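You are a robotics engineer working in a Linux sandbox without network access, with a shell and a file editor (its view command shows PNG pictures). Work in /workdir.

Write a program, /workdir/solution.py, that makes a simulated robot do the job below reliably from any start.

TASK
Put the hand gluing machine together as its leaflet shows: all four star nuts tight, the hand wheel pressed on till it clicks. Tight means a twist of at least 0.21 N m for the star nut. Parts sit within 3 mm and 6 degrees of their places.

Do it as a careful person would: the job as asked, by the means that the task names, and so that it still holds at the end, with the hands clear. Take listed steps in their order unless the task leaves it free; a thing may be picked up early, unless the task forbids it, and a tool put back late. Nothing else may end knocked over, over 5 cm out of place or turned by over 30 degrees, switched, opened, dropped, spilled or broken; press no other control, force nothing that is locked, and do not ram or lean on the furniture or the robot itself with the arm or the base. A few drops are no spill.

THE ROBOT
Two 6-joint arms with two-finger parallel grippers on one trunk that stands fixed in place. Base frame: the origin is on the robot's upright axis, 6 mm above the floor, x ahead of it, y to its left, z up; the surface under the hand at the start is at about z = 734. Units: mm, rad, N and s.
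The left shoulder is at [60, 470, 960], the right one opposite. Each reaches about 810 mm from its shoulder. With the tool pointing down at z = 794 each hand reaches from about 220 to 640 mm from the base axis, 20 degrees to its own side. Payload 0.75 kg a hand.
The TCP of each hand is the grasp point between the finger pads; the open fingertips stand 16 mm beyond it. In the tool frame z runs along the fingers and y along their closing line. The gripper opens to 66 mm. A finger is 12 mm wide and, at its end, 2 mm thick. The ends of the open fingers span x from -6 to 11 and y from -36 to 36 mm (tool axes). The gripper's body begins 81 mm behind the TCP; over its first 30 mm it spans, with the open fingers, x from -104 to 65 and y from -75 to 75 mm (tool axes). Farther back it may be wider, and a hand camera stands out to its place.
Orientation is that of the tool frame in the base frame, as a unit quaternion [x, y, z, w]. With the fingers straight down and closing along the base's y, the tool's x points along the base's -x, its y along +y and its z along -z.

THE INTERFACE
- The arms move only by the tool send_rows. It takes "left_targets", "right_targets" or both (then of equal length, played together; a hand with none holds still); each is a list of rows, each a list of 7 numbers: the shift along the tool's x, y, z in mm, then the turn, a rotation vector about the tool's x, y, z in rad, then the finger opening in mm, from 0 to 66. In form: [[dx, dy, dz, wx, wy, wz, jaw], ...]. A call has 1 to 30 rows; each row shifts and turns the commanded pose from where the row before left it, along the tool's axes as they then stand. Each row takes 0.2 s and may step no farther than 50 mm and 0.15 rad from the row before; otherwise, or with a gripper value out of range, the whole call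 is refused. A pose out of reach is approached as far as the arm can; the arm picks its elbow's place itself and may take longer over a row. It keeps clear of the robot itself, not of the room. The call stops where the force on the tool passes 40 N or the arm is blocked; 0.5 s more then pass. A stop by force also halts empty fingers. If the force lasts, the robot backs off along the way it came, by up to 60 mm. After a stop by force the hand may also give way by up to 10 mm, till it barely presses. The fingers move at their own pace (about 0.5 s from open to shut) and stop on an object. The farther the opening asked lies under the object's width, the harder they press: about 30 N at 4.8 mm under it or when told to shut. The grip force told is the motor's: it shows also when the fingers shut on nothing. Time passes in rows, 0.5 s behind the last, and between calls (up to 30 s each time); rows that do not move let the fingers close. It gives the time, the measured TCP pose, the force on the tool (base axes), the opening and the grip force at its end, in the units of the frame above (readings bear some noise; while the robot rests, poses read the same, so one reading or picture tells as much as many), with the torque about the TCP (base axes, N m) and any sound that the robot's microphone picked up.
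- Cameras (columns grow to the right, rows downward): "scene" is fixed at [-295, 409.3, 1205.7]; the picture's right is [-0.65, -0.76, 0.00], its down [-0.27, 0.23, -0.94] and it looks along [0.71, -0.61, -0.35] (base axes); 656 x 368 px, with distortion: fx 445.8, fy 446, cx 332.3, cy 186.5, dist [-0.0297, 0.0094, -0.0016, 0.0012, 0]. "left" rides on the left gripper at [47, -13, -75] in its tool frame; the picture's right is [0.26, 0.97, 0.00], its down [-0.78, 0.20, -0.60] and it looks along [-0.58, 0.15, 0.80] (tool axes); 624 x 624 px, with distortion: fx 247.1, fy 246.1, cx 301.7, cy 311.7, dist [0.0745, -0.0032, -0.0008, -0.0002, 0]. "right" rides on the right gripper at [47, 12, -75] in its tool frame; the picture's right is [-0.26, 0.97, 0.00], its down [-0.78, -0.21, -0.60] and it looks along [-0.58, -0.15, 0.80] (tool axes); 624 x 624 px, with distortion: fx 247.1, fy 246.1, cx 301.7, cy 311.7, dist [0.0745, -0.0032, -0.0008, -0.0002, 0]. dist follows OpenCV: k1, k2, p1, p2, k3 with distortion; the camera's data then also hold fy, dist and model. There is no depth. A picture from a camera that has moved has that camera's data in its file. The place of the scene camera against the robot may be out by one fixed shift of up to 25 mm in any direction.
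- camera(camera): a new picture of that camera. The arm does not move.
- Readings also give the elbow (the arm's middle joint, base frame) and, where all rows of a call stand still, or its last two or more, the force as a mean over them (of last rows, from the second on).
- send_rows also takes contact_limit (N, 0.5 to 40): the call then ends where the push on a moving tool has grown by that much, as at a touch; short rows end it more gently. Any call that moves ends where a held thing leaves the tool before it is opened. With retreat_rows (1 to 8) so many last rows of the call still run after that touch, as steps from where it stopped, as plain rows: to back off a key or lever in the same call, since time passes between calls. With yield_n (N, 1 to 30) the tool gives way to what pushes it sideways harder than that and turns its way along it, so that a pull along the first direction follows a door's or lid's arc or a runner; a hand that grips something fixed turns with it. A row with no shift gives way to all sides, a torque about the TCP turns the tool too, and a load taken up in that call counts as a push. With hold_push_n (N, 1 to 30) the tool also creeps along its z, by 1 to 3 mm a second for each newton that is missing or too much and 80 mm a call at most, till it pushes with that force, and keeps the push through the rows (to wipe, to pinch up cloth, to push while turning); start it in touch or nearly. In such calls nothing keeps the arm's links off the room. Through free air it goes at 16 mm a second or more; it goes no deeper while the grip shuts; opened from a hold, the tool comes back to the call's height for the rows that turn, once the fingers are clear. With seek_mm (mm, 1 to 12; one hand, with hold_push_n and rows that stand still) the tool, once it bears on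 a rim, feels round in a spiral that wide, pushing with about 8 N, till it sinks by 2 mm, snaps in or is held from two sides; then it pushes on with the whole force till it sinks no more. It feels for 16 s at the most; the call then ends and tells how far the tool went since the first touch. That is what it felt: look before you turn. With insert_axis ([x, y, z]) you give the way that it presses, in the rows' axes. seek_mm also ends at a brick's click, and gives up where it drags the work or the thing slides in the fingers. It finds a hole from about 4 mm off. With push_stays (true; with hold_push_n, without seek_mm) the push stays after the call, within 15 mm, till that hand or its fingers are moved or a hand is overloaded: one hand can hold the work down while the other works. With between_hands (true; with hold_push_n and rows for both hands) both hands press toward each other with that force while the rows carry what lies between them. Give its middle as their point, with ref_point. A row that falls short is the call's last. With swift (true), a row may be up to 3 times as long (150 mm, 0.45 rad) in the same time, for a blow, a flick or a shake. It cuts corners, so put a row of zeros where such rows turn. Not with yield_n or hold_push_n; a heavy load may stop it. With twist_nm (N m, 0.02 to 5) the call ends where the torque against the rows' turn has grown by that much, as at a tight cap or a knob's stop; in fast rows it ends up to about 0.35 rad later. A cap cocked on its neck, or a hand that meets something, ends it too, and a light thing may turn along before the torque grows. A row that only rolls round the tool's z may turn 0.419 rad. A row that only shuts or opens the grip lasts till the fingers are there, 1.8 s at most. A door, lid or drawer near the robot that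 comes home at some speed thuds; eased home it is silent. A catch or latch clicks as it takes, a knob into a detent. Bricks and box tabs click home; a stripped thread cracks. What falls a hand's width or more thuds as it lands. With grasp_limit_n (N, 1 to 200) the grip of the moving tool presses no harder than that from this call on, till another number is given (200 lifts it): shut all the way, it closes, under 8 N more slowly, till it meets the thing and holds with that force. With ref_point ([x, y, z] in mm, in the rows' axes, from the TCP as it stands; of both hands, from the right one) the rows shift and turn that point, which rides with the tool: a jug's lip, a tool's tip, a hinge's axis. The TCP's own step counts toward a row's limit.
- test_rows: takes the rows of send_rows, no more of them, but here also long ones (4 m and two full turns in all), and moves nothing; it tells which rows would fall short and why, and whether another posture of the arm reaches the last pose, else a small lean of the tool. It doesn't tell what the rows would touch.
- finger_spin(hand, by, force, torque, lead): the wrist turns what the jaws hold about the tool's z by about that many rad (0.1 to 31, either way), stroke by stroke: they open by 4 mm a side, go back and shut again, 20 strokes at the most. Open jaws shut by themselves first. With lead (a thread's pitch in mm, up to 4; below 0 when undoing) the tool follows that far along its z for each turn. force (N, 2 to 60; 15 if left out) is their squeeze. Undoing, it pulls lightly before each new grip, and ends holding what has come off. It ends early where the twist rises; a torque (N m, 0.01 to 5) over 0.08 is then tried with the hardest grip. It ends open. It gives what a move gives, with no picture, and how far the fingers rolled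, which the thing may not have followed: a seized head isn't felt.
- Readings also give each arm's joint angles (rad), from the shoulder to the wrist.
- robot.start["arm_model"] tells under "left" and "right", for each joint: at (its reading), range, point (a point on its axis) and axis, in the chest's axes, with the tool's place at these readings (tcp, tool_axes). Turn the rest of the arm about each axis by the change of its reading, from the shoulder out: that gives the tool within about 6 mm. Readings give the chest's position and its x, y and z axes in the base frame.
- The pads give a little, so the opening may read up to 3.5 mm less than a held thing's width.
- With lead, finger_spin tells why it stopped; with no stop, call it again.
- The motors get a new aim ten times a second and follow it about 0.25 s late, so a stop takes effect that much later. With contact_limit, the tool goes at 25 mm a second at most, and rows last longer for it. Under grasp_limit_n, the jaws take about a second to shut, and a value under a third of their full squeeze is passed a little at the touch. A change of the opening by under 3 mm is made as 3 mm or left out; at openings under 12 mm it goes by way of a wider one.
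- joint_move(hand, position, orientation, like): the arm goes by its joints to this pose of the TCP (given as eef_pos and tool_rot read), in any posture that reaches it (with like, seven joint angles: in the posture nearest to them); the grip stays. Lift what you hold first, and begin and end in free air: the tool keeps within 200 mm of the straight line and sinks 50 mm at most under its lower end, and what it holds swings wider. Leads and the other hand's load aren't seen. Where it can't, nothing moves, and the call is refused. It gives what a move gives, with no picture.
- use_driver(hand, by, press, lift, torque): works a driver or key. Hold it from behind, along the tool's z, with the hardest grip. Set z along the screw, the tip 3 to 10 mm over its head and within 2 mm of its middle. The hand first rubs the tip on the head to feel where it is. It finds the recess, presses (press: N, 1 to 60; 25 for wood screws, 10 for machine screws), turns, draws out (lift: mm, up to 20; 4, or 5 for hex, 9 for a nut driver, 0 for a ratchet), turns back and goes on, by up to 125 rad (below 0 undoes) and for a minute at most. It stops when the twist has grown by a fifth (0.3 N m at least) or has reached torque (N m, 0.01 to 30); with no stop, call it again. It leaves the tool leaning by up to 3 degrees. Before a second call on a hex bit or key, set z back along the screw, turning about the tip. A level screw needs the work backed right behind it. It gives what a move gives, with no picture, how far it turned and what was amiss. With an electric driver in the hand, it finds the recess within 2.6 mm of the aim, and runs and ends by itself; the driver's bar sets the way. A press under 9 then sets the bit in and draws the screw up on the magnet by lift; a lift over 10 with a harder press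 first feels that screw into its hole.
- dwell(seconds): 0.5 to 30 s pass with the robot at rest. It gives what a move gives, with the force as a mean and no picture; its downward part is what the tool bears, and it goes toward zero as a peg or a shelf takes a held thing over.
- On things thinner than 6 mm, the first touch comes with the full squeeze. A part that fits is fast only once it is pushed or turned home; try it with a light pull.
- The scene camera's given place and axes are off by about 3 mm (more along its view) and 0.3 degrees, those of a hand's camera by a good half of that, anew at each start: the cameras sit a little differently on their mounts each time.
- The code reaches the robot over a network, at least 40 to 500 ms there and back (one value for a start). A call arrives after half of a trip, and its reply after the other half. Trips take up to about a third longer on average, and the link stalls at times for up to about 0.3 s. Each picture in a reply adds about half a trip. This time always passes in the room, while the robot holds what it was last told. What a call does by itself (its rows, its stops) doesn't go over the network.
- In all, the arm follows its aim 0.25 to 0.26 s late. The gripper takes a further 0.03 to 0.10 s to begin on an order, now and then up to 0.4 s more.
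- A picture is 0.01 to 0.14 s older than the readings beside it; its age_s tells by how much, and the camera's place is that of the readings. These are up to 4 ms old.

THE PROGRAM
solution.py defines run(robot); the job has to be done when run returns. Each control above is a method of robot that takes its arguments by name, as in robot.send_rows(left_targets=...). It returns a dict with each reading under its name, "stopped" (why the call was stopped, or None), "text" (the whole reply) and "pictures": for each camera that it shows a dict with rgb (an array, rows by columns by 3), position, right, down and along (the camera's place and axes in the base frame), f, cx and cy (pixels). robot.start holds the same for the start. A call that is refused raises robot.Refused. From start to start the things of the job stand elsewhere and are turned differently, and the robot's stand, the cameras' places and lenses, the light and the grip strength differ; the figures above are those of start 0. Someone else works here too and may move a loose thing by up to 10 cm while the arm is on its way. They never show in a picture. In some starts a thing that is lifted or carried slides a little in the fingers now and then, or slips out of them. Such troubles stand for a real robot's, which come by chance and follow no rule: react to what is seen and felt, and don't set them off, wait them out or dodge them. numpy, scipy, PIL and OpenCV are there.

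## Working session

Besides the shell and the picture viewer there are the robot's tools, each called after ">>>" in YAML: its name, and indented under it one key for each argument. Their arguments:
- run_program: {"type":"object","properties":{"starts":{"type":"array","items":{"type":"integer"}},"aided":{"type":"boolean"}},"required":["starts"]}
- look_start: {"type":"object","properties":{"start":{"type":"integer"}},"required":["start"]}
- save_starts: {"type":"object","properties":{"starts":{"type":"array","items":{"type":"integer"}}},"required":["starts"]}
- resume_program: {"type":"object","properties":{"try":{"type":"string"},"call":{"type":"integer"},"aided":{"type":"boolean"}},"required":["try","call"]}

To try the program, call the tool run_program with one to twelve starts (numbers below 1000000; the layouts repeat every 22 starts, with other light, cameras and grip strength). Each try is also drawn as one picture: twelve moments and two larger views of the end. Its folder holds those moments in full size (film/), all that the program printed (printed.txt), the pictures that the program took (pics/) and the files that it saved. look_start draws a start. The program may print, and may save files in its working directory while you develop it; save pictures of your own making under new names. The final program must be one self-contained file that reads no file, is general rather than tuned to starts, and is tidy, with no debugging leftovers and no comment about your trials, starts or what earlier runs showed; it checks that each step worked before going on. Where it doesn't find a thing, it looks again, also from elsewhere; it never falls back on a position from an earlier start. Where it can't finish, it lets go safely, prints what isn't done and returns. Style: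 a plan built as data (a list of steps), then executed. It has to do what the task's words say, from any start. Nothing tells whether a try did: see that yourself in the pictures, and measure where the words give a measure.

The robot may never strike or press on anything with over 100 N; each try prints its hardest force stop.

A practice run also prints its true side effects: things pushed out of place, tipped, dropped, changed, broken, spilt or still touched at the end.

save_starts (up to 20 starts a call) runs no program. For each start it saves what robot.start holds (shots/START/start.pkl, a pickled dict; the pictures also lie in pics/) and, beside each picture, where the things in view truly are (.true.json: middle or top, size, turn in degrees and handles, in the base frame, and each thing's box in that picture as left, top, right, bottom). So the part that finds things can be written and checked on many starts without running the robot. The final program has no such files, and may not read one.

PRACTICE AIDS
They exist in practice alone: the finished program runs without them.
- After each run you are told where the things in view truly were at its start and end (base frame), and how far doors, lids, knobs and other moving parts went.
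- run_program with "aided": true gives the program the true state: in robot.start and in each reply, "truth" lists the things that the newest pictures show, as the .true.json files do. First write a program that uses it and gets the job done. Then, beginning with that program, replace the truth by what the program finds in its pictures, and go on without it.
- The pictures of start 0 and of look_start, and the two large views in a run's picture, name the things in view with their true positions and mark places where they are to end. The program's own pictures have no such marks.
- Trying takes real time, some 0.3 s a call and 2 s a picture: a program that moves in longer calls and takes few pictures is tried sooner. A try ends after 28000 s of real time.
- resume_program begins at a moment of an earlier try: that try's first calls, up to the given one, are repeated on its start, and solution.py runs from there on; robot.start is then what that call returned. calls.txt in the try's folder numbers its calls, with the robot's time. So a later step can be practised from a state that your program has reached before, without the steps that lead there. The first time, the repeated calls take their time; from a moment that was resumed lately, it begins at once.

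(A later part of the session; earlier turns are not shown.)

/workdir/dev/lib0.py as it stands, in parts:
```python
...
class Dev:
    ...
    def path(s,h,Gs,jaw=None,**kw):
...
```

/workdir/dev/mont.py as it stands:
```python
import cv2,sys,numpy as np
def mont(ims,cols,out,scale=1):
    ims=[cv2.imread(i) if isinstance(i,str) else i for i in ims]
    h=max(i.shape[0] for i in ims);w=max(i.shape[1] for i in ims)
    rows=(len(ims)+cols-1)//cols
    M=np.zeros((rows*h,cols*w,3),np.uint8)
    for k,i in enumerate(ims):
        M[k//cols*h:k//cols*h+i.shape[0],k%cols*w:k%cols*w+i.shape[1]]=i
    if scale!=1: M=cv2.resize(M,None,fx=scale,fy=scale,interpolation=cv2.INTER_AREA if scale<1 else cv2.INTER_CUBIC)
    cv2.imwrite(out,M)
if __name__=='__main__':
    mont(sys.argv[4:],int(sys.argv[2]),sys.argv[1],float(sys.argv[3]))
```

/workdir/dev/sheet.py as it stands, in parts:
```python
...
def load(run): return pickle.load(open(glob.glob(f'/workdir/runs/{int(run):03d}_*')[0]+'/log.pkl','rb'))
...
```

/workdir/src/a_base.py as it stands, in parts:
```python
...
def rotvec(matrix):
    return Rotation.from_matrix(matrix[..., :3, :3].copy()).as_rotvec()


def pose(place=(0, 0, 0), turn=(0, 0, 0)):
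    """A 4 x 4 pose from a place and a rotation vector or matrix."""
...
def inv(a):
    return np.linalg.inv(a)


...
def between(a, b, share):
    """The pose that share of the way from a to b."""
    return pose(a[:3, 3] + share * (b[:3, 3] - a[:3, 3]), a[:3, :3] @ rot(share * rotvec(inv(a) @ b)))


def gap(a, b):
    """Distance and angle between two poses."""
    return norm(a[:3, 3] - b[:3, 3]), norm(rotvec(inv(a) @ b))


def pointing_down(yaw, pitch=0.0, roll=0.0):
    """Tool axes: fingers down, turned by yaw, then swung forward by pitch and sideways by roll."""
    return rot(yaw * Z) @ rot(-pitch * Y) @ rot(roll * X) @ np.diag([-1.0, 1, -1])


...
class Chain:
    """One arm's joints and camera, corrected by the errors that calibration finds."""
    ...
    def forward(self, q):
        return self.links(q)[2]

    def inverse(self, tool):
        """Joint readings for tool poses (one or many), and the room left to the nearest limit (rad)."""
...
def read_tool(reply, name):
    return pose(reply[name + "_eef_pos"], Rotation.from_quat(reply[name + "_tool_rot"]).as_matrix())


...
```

View /tmp/a.png

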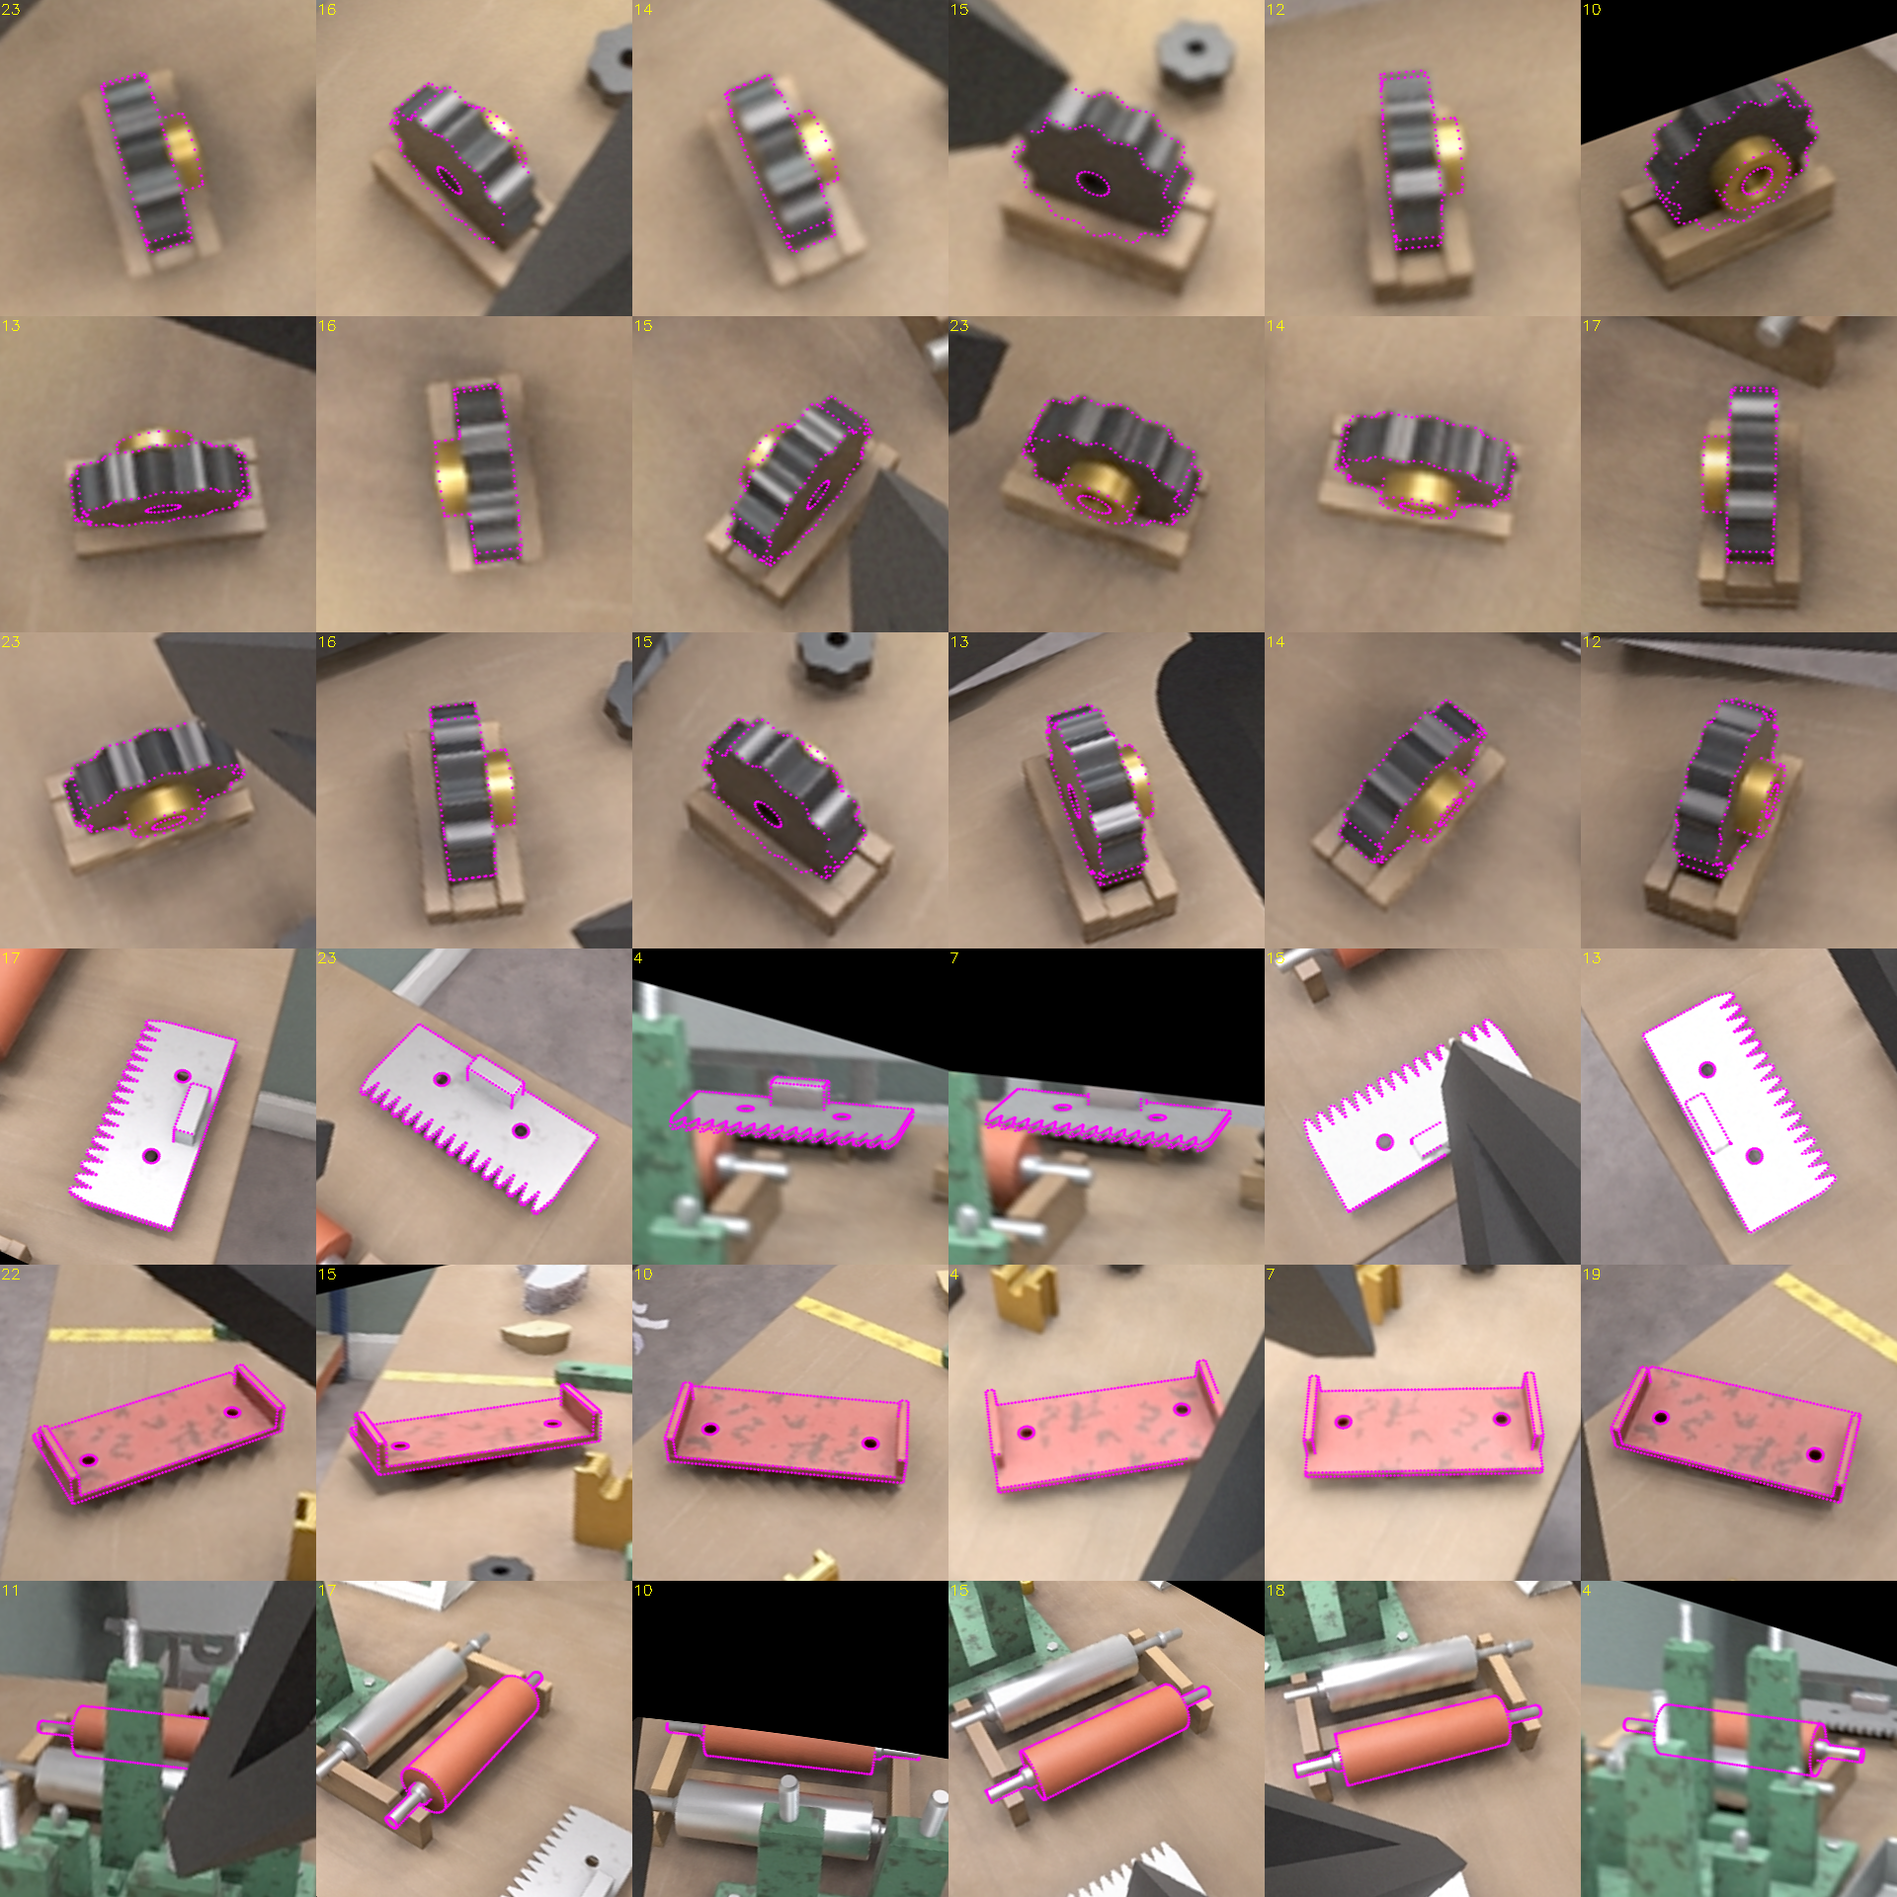

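View /tmp/b.png

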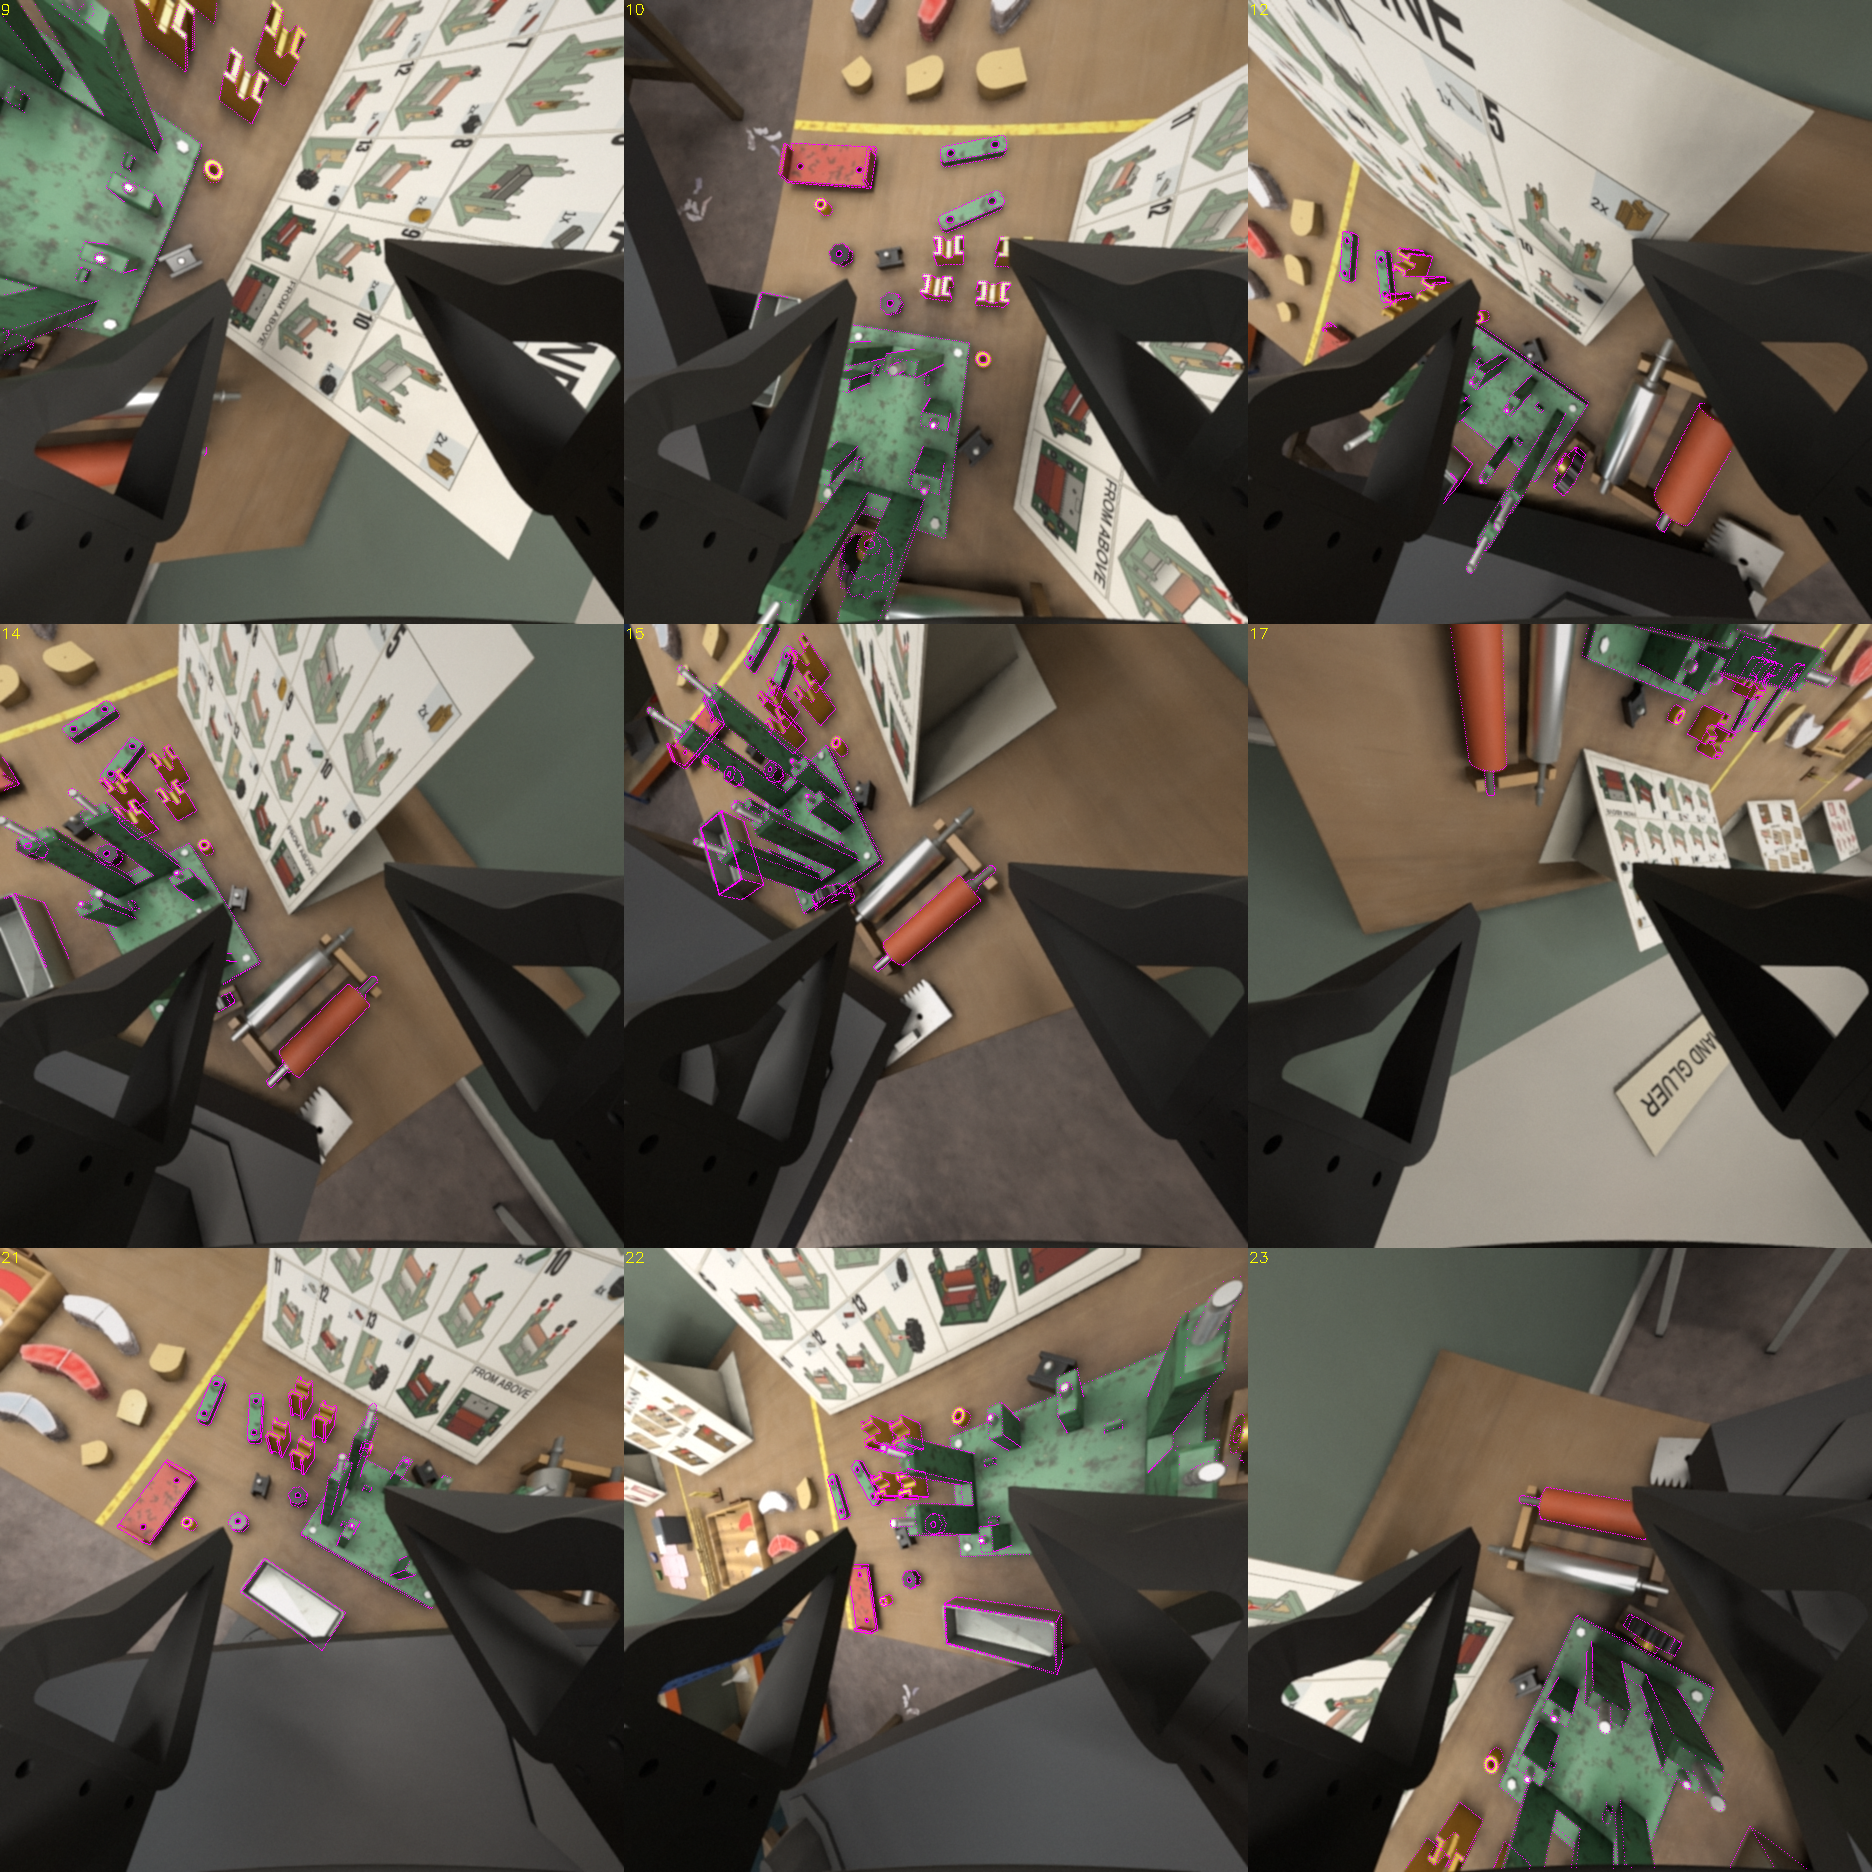

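```bash
cd /workdir && cat > solution.py <<'EOF'
import sys; sys.path[:0]=['/workdir/dev','/workdir/src']
from b_geom import *
import pickle
def run(robot):
    h='right';c=Chain(robot.start,h);st={'aim':read_tool(robot.start,h)};log=[]
    def send(qs,rest=1,pic=False):
        poses=[st['aim']]
        for aim in c.forward(np.array(qs)):
            last=poses[-1];n=int(max(np.divide(gap(last,aim),(40,.14))))+1;poses+=[between(last,aim,(k+1)/n) for k in range(n)]
        poses+=poses[-1:]*rest;rows=[[*map(float,s[:3,3]),*map(float,rotvec(s)),30.] for s in [inv(a)@b for a,b in zip(poses,poses[1:])]]
        for i in range(0,len(rows),30):r=robot.send_rows(right_targets=rows[i:i+30])
        st['aim']=poses[-1];log.append((qs[-1],{k:v for k,v in r.items() if k!='pictures'}))
    q=c.inverse(pose([430,-170,930],pointing_down(0.3)))[0];q0=c.inverse(st['aim'])[0]
    send(np.linspace(q0,q,10),3)
    k=int(robot.start['right_eef_pos'][0]*10)%3
    amp=np.array([1,3,2,1,1,1])
    for v in np.r_[np.arange(0,14,.5),np.arange(14,-14,-.5),np.arange(-14,14,2),np.arange(14,-14,-2),np.arange(-14,14,4),np.arange(14,-14,-4)]:
        send([q+amp*v*1e-3],0)
    for v in range(8):send([log[-1][0]],0)
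    pickle.dump((log,robot.start),open('log.pkl','wb'))
    print(log[-1][1]['text'])
EOF
```

```text
(no output)
```

>>> run_program:
  starts: [2,5]
  aided: true

```text
start 2: the program ran to its end; ended at 117 s after 135 calls; force stops 0; side effects: none; picture: runs/014_start2/film.png
truly, at the start (base frame, mm): small glue trough middle [271.0, -253.0, 756.0], turned -100.0 degrees; steel glue roller middle [486.0, -395.0, 765.0], turned 94.0 degrees; rubber top roller middle [478.0, -467.0, 765.0], turned 94.0 degrees; bearing block middle [437.0, -115.0, 758.0], turned -88.0 degrees; bearing block middle [574.0, -135.0, 758.0], turned -112.0 degrees; pressure pad middle [358.0, 95.0, 752.0], turned 119.0 degrees; rubber spring middle [485.0, -86.0, 746.0], turned 158.0 degrees; bridge bar middle [541.0, 2.0, 743.0], turned 117.0 degrees; bearing block middle [557.0, -83.0, 758.0], turned -81.0 degrees; bearing block middle [444.0, -5.0, 758.0], turned -75.0 degrees; pressure pad middle [373.0, -118.0, 752.0], turned 156.0 degrees; rubber spring middle [578.0, -313.0, 746.0], turned -14.0 degrees; bridge bar middle [548.0, 123.0, 743.0], turned 134.0 degrees; feed plate middle [303.0, -3.0, 759.0], turned -1.0 degrees; stripper comb middle [505.0, -591.0, 759.0], turned -6.0 degrees; star nut middle [523.0, -277.0, 747.0], turned 55.0 degrees
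truly, at the end (base frame, mm): small glue trough middle [271.0, -253.0, 756.0], turned -100.0 degrees; steel glue roller middle [486.0, -395.0, 765.0], turned 94.0 degrees; rubber top roller middle [478.0, -467.0, 765.0], turned 94.0 degrees; bearing block middle [437.0, -115.0, 758.0], turned -88.0 degrees; bearing block middle [574.0, -135.0, 758.0], turned -112.0 degrees; pressure pad middle [358.0, 95.0, 752.0], turned 119.0 degrees; rubber spring middle [485.0, -86.0, 746.0], turned 158.0 degrees; bridge bar middle [541.0, 2.0, 743.0], turned 117.0 degrees; bearing block middle [557.0, -83.0, 758.0], turned -81.0 degrees; bearing block middle [444.0, -5.0, 758.0], turned -75.0 degrees; pressure pad middle [373.0, -118.0, 752.0], turned 156.0 degrees; rubber spring middle [578.0, -313.0, 746.0], turned -14.0 degrees; bridge bar middle [548.0, 123.0, 743.0], turned 134.0 degrees; feed plate middle [303.0, -3.0, 759.0], turned -1.0 degrees; stripper comb middle [505.0, -591.0, 759.0], turned -6.0 degrees; star nut middle [523.0, -277.0, 747.0], turned 55.0 degrees
t: 116.7
left_eef_pos: [350.4, 51.0, 1024.7]
left_tool_rot: [0.001, 1.0, 0.006, -0.004]
left_force: [-0.5, 1.6, -0.9]
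left_mean force: [-0.79, 1.67, -0.3]
left_wrist_torque: [-0.05, 0.03, -0.01]
left_grip_width: 66.0
left_grasp_force: 0.1
left_joint angles: [0.965, 0.592, 0.0, 0.817, 0.0, 1.749, 0.962]
left_elbow: [183.0, 291.9, 1176.1]
right_eef_pos: [437.1, -173.5, 933.0]
right_tool_rot: [-0.153, 0.988, 0.001, 0.009]
right_force: [-1.3, -0.7, -3.6]
right_mean force: [-0.53, -0.05, -3.78]
right_wrist_torque: [0.02, 0.01, 0.0]
right_grip_width: 29.9
right_grasp_force: 0.0
right_joint angles: [0.668, 0.454, 0.0, 1.354, -0.005, 1.318, 0.363]
right_elbow: [204.9, -355.0, 1204.1]
right joints allow a turn about the tool's z of: [2.618, -3.316]
chest position: [-0.2, 0.0, 959.9]
chest axes: [[1.0, 0.0, 0.0], [0.0, 1.0, 0.0], [0.0, 0.0, 1.0]]

start 5: the program ran to its end; ended at 124 s after 135 calls; force stops 0; side effects: none; picture: runs/014_start5/film.png
truly, at the start (base frame, mm): small glue trough middle [283.0, -199.0, 757.0], turned -83.0 degrees; steel glue roller middle [471.0, -377.0, 766.0], turned 88.0 degrees; rubber top roller middle [455.0, -449.0, 766.0], turned 88.0 degrees; bearing block middle [452.0, -42.0, 759.0], turned -93.0 degrees; bearing block middle [577.0, -44.0, 759.0], turned -70.0 degrees; pressure pad middle [377.0, -65.0, 753.0], turned -164.0 degrees; rubber spring middle [405.0, -6.0, 747.0], turned -67.0 degrees; bridge bar middle [618.0, 208.0, 744.0], turned -71.0 degrees; bearing block middle [424.0, 46.0, 759.0], turned -68.0 degrees; bearing block middle [516.0, -74.0, 759.0], turned -71.0 degrees; pressure pad middle [585.0, -130.0, 753.0], turned -166.0 degrees; rubber spring middle [537.0, 15.0, 747.0], turned 56.0 degrees; bridge bar middle [542.0, 97.0, 744.0], turned 126.0 degrees; feed plate middle [350.0, 111.0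, 760.0], turned -1.0 degrees; stripper comb middle [480.0, -553.0, 760.0], turned -1.0 degrees; star nut middle [268.0, -45.0, 748.0], turned -114.0 degrees
truly, at the end (base frame, mm): small glue trough middle [283.0, -199.0, 757.0], turned -83.0 degrees; steel glue roller middle [471.0, -377.0, 766.0], turned 88.0 degrees; rubber top roller middle [455.0, -449.0, 766.0], turned 88.0 degrees; bearing block middle [452.0, -42.0, 759.0], turned -93.0 degrees; bearing block middle [577.0, -44.0, 759.0], turned -70.0 degrees; pressure pad middle [377.0, -65.0, 753.0], turned -164.0 degrees; rubber spring middle [405.0, -6.0, 747.0], turned -67.0 degrees; bridge bar middle [618.0, 208.0, 744.0], turned -71.0 degrees; bearing block middle [424.0, 46.0, 759.0], turned -68.0 degrees; bearing block middle [516.0, -74.0, 759.0], turned -71.0 degrees; pressure pad middle [585.0, -130.0, 753.0], turned -166.0 degrees; rubber spring middle [537.0, 15.0, 747.0], turned 56.0 degrees; bridge bar middle [542.0, 97.0, 744.0], turned 126.0 degrees; feed plate middle [350.0, 111.0, 760.0], turned -1.0 degrees; stripper comb middle [480.0, -553.0, 760.0], turned -1.0 degrees; star nut middle [268.0, -45.0, 748.0], turned -114.0 degrees
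t: 124.0
left_eef_pos: [281.6, 71.8, 1052.6]
left_tool_rot: [0.0, 1.0, 0.007, -0.003]
left_force: [-1.0, 2.6, -2.2]
left_mean force: [-1.54, 2.92, -1.73]
left_wrist_torque: [-0.12, -0.01, 0.0]
left_grip_width: 65.9
left_grasp_force: 0.0
left_joint angles: [1.063, 0.356, 0.0, 1.107, 0.0, 1.693, 1.061]
left_elbow: [138.0, 330.0, 1220.1]
right_eef_pos: [436.7, -171.9, 933.9]
right_tool_rot: [-0.149, 0.989, 0.004, 0.01]
right_force: [0.0, -0.3, -2.8]
right_mean force: [-0.3, -0.37, -2.82]
right_wrist_torque: [-0.03, 0.07, -0.03]
right_grip_width: 30.0
right_grasp_force: 0.1
right_joint angles: [0.67, 0.452, 0.0, 1.354, -0.003, 1.314, 0.372]
right_elbow: [205.0, -355.1, 1204.2]
right joints allow a turn about the tool's z of: [2.618, -3.316]
chest position: [0.2, 0.0, 960.1]
chest axes: [[1.0, 0.0, 0.0], [0.0, 1.0, 0.0], [0.0, 0.0, 1.0]]
```

```bash
cd /workdir/dev && cat > t10.py <<'EOF'
from view import *
import pickle
ims=[]
for s in(2,5):
    log,st=pickle.load(open(f'../runs/014_start{s}/log.pkl','rb'));c=Chain(st,'right')
    C=np.array([l[0] for l in log]);J=np.array([np.array(l[1]['right_joint angles'])[c.JOINTS] for l in log]);M=c.inverse(np.array([read_tool(l[1],'right') for l in log]))[0]
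    for j in range(6):
        im=np.full((480,640,3),255,'u1');sc=4 if j==1 else 7 if j==2 else 14
        for v in range(-60,61,5):cv2.line(im,(0,240-v*sc),(640,240-v*sc),(220,220,220))
        for A,col in((C,(0,0,0)),(J,(0,0,255))):
            cv2.polylines(im,[np.int32([(k*4.7,240-(a-C[0,j])*1e3*sc) for k,a in enumerate(A[:,j])])],False,col)
        cv2.putText(im,f's{s} j{j}',(0,15),0,.6,0);ims.append(im)
print(c.range,c.upper,c.fore,c.crank)
mont(ims,3,'/tmp/a.png')
EOF
python t10.py
```

```text
[[-3.1  3.1]
 [-1.8  1.2]
 [ 0.   3.1]
 [-3.1  3.1]
 [-1.8  2.2]
 [-3.1  3.1]] 305.79331254950625 300.101282902956 0.19611346716593858
```

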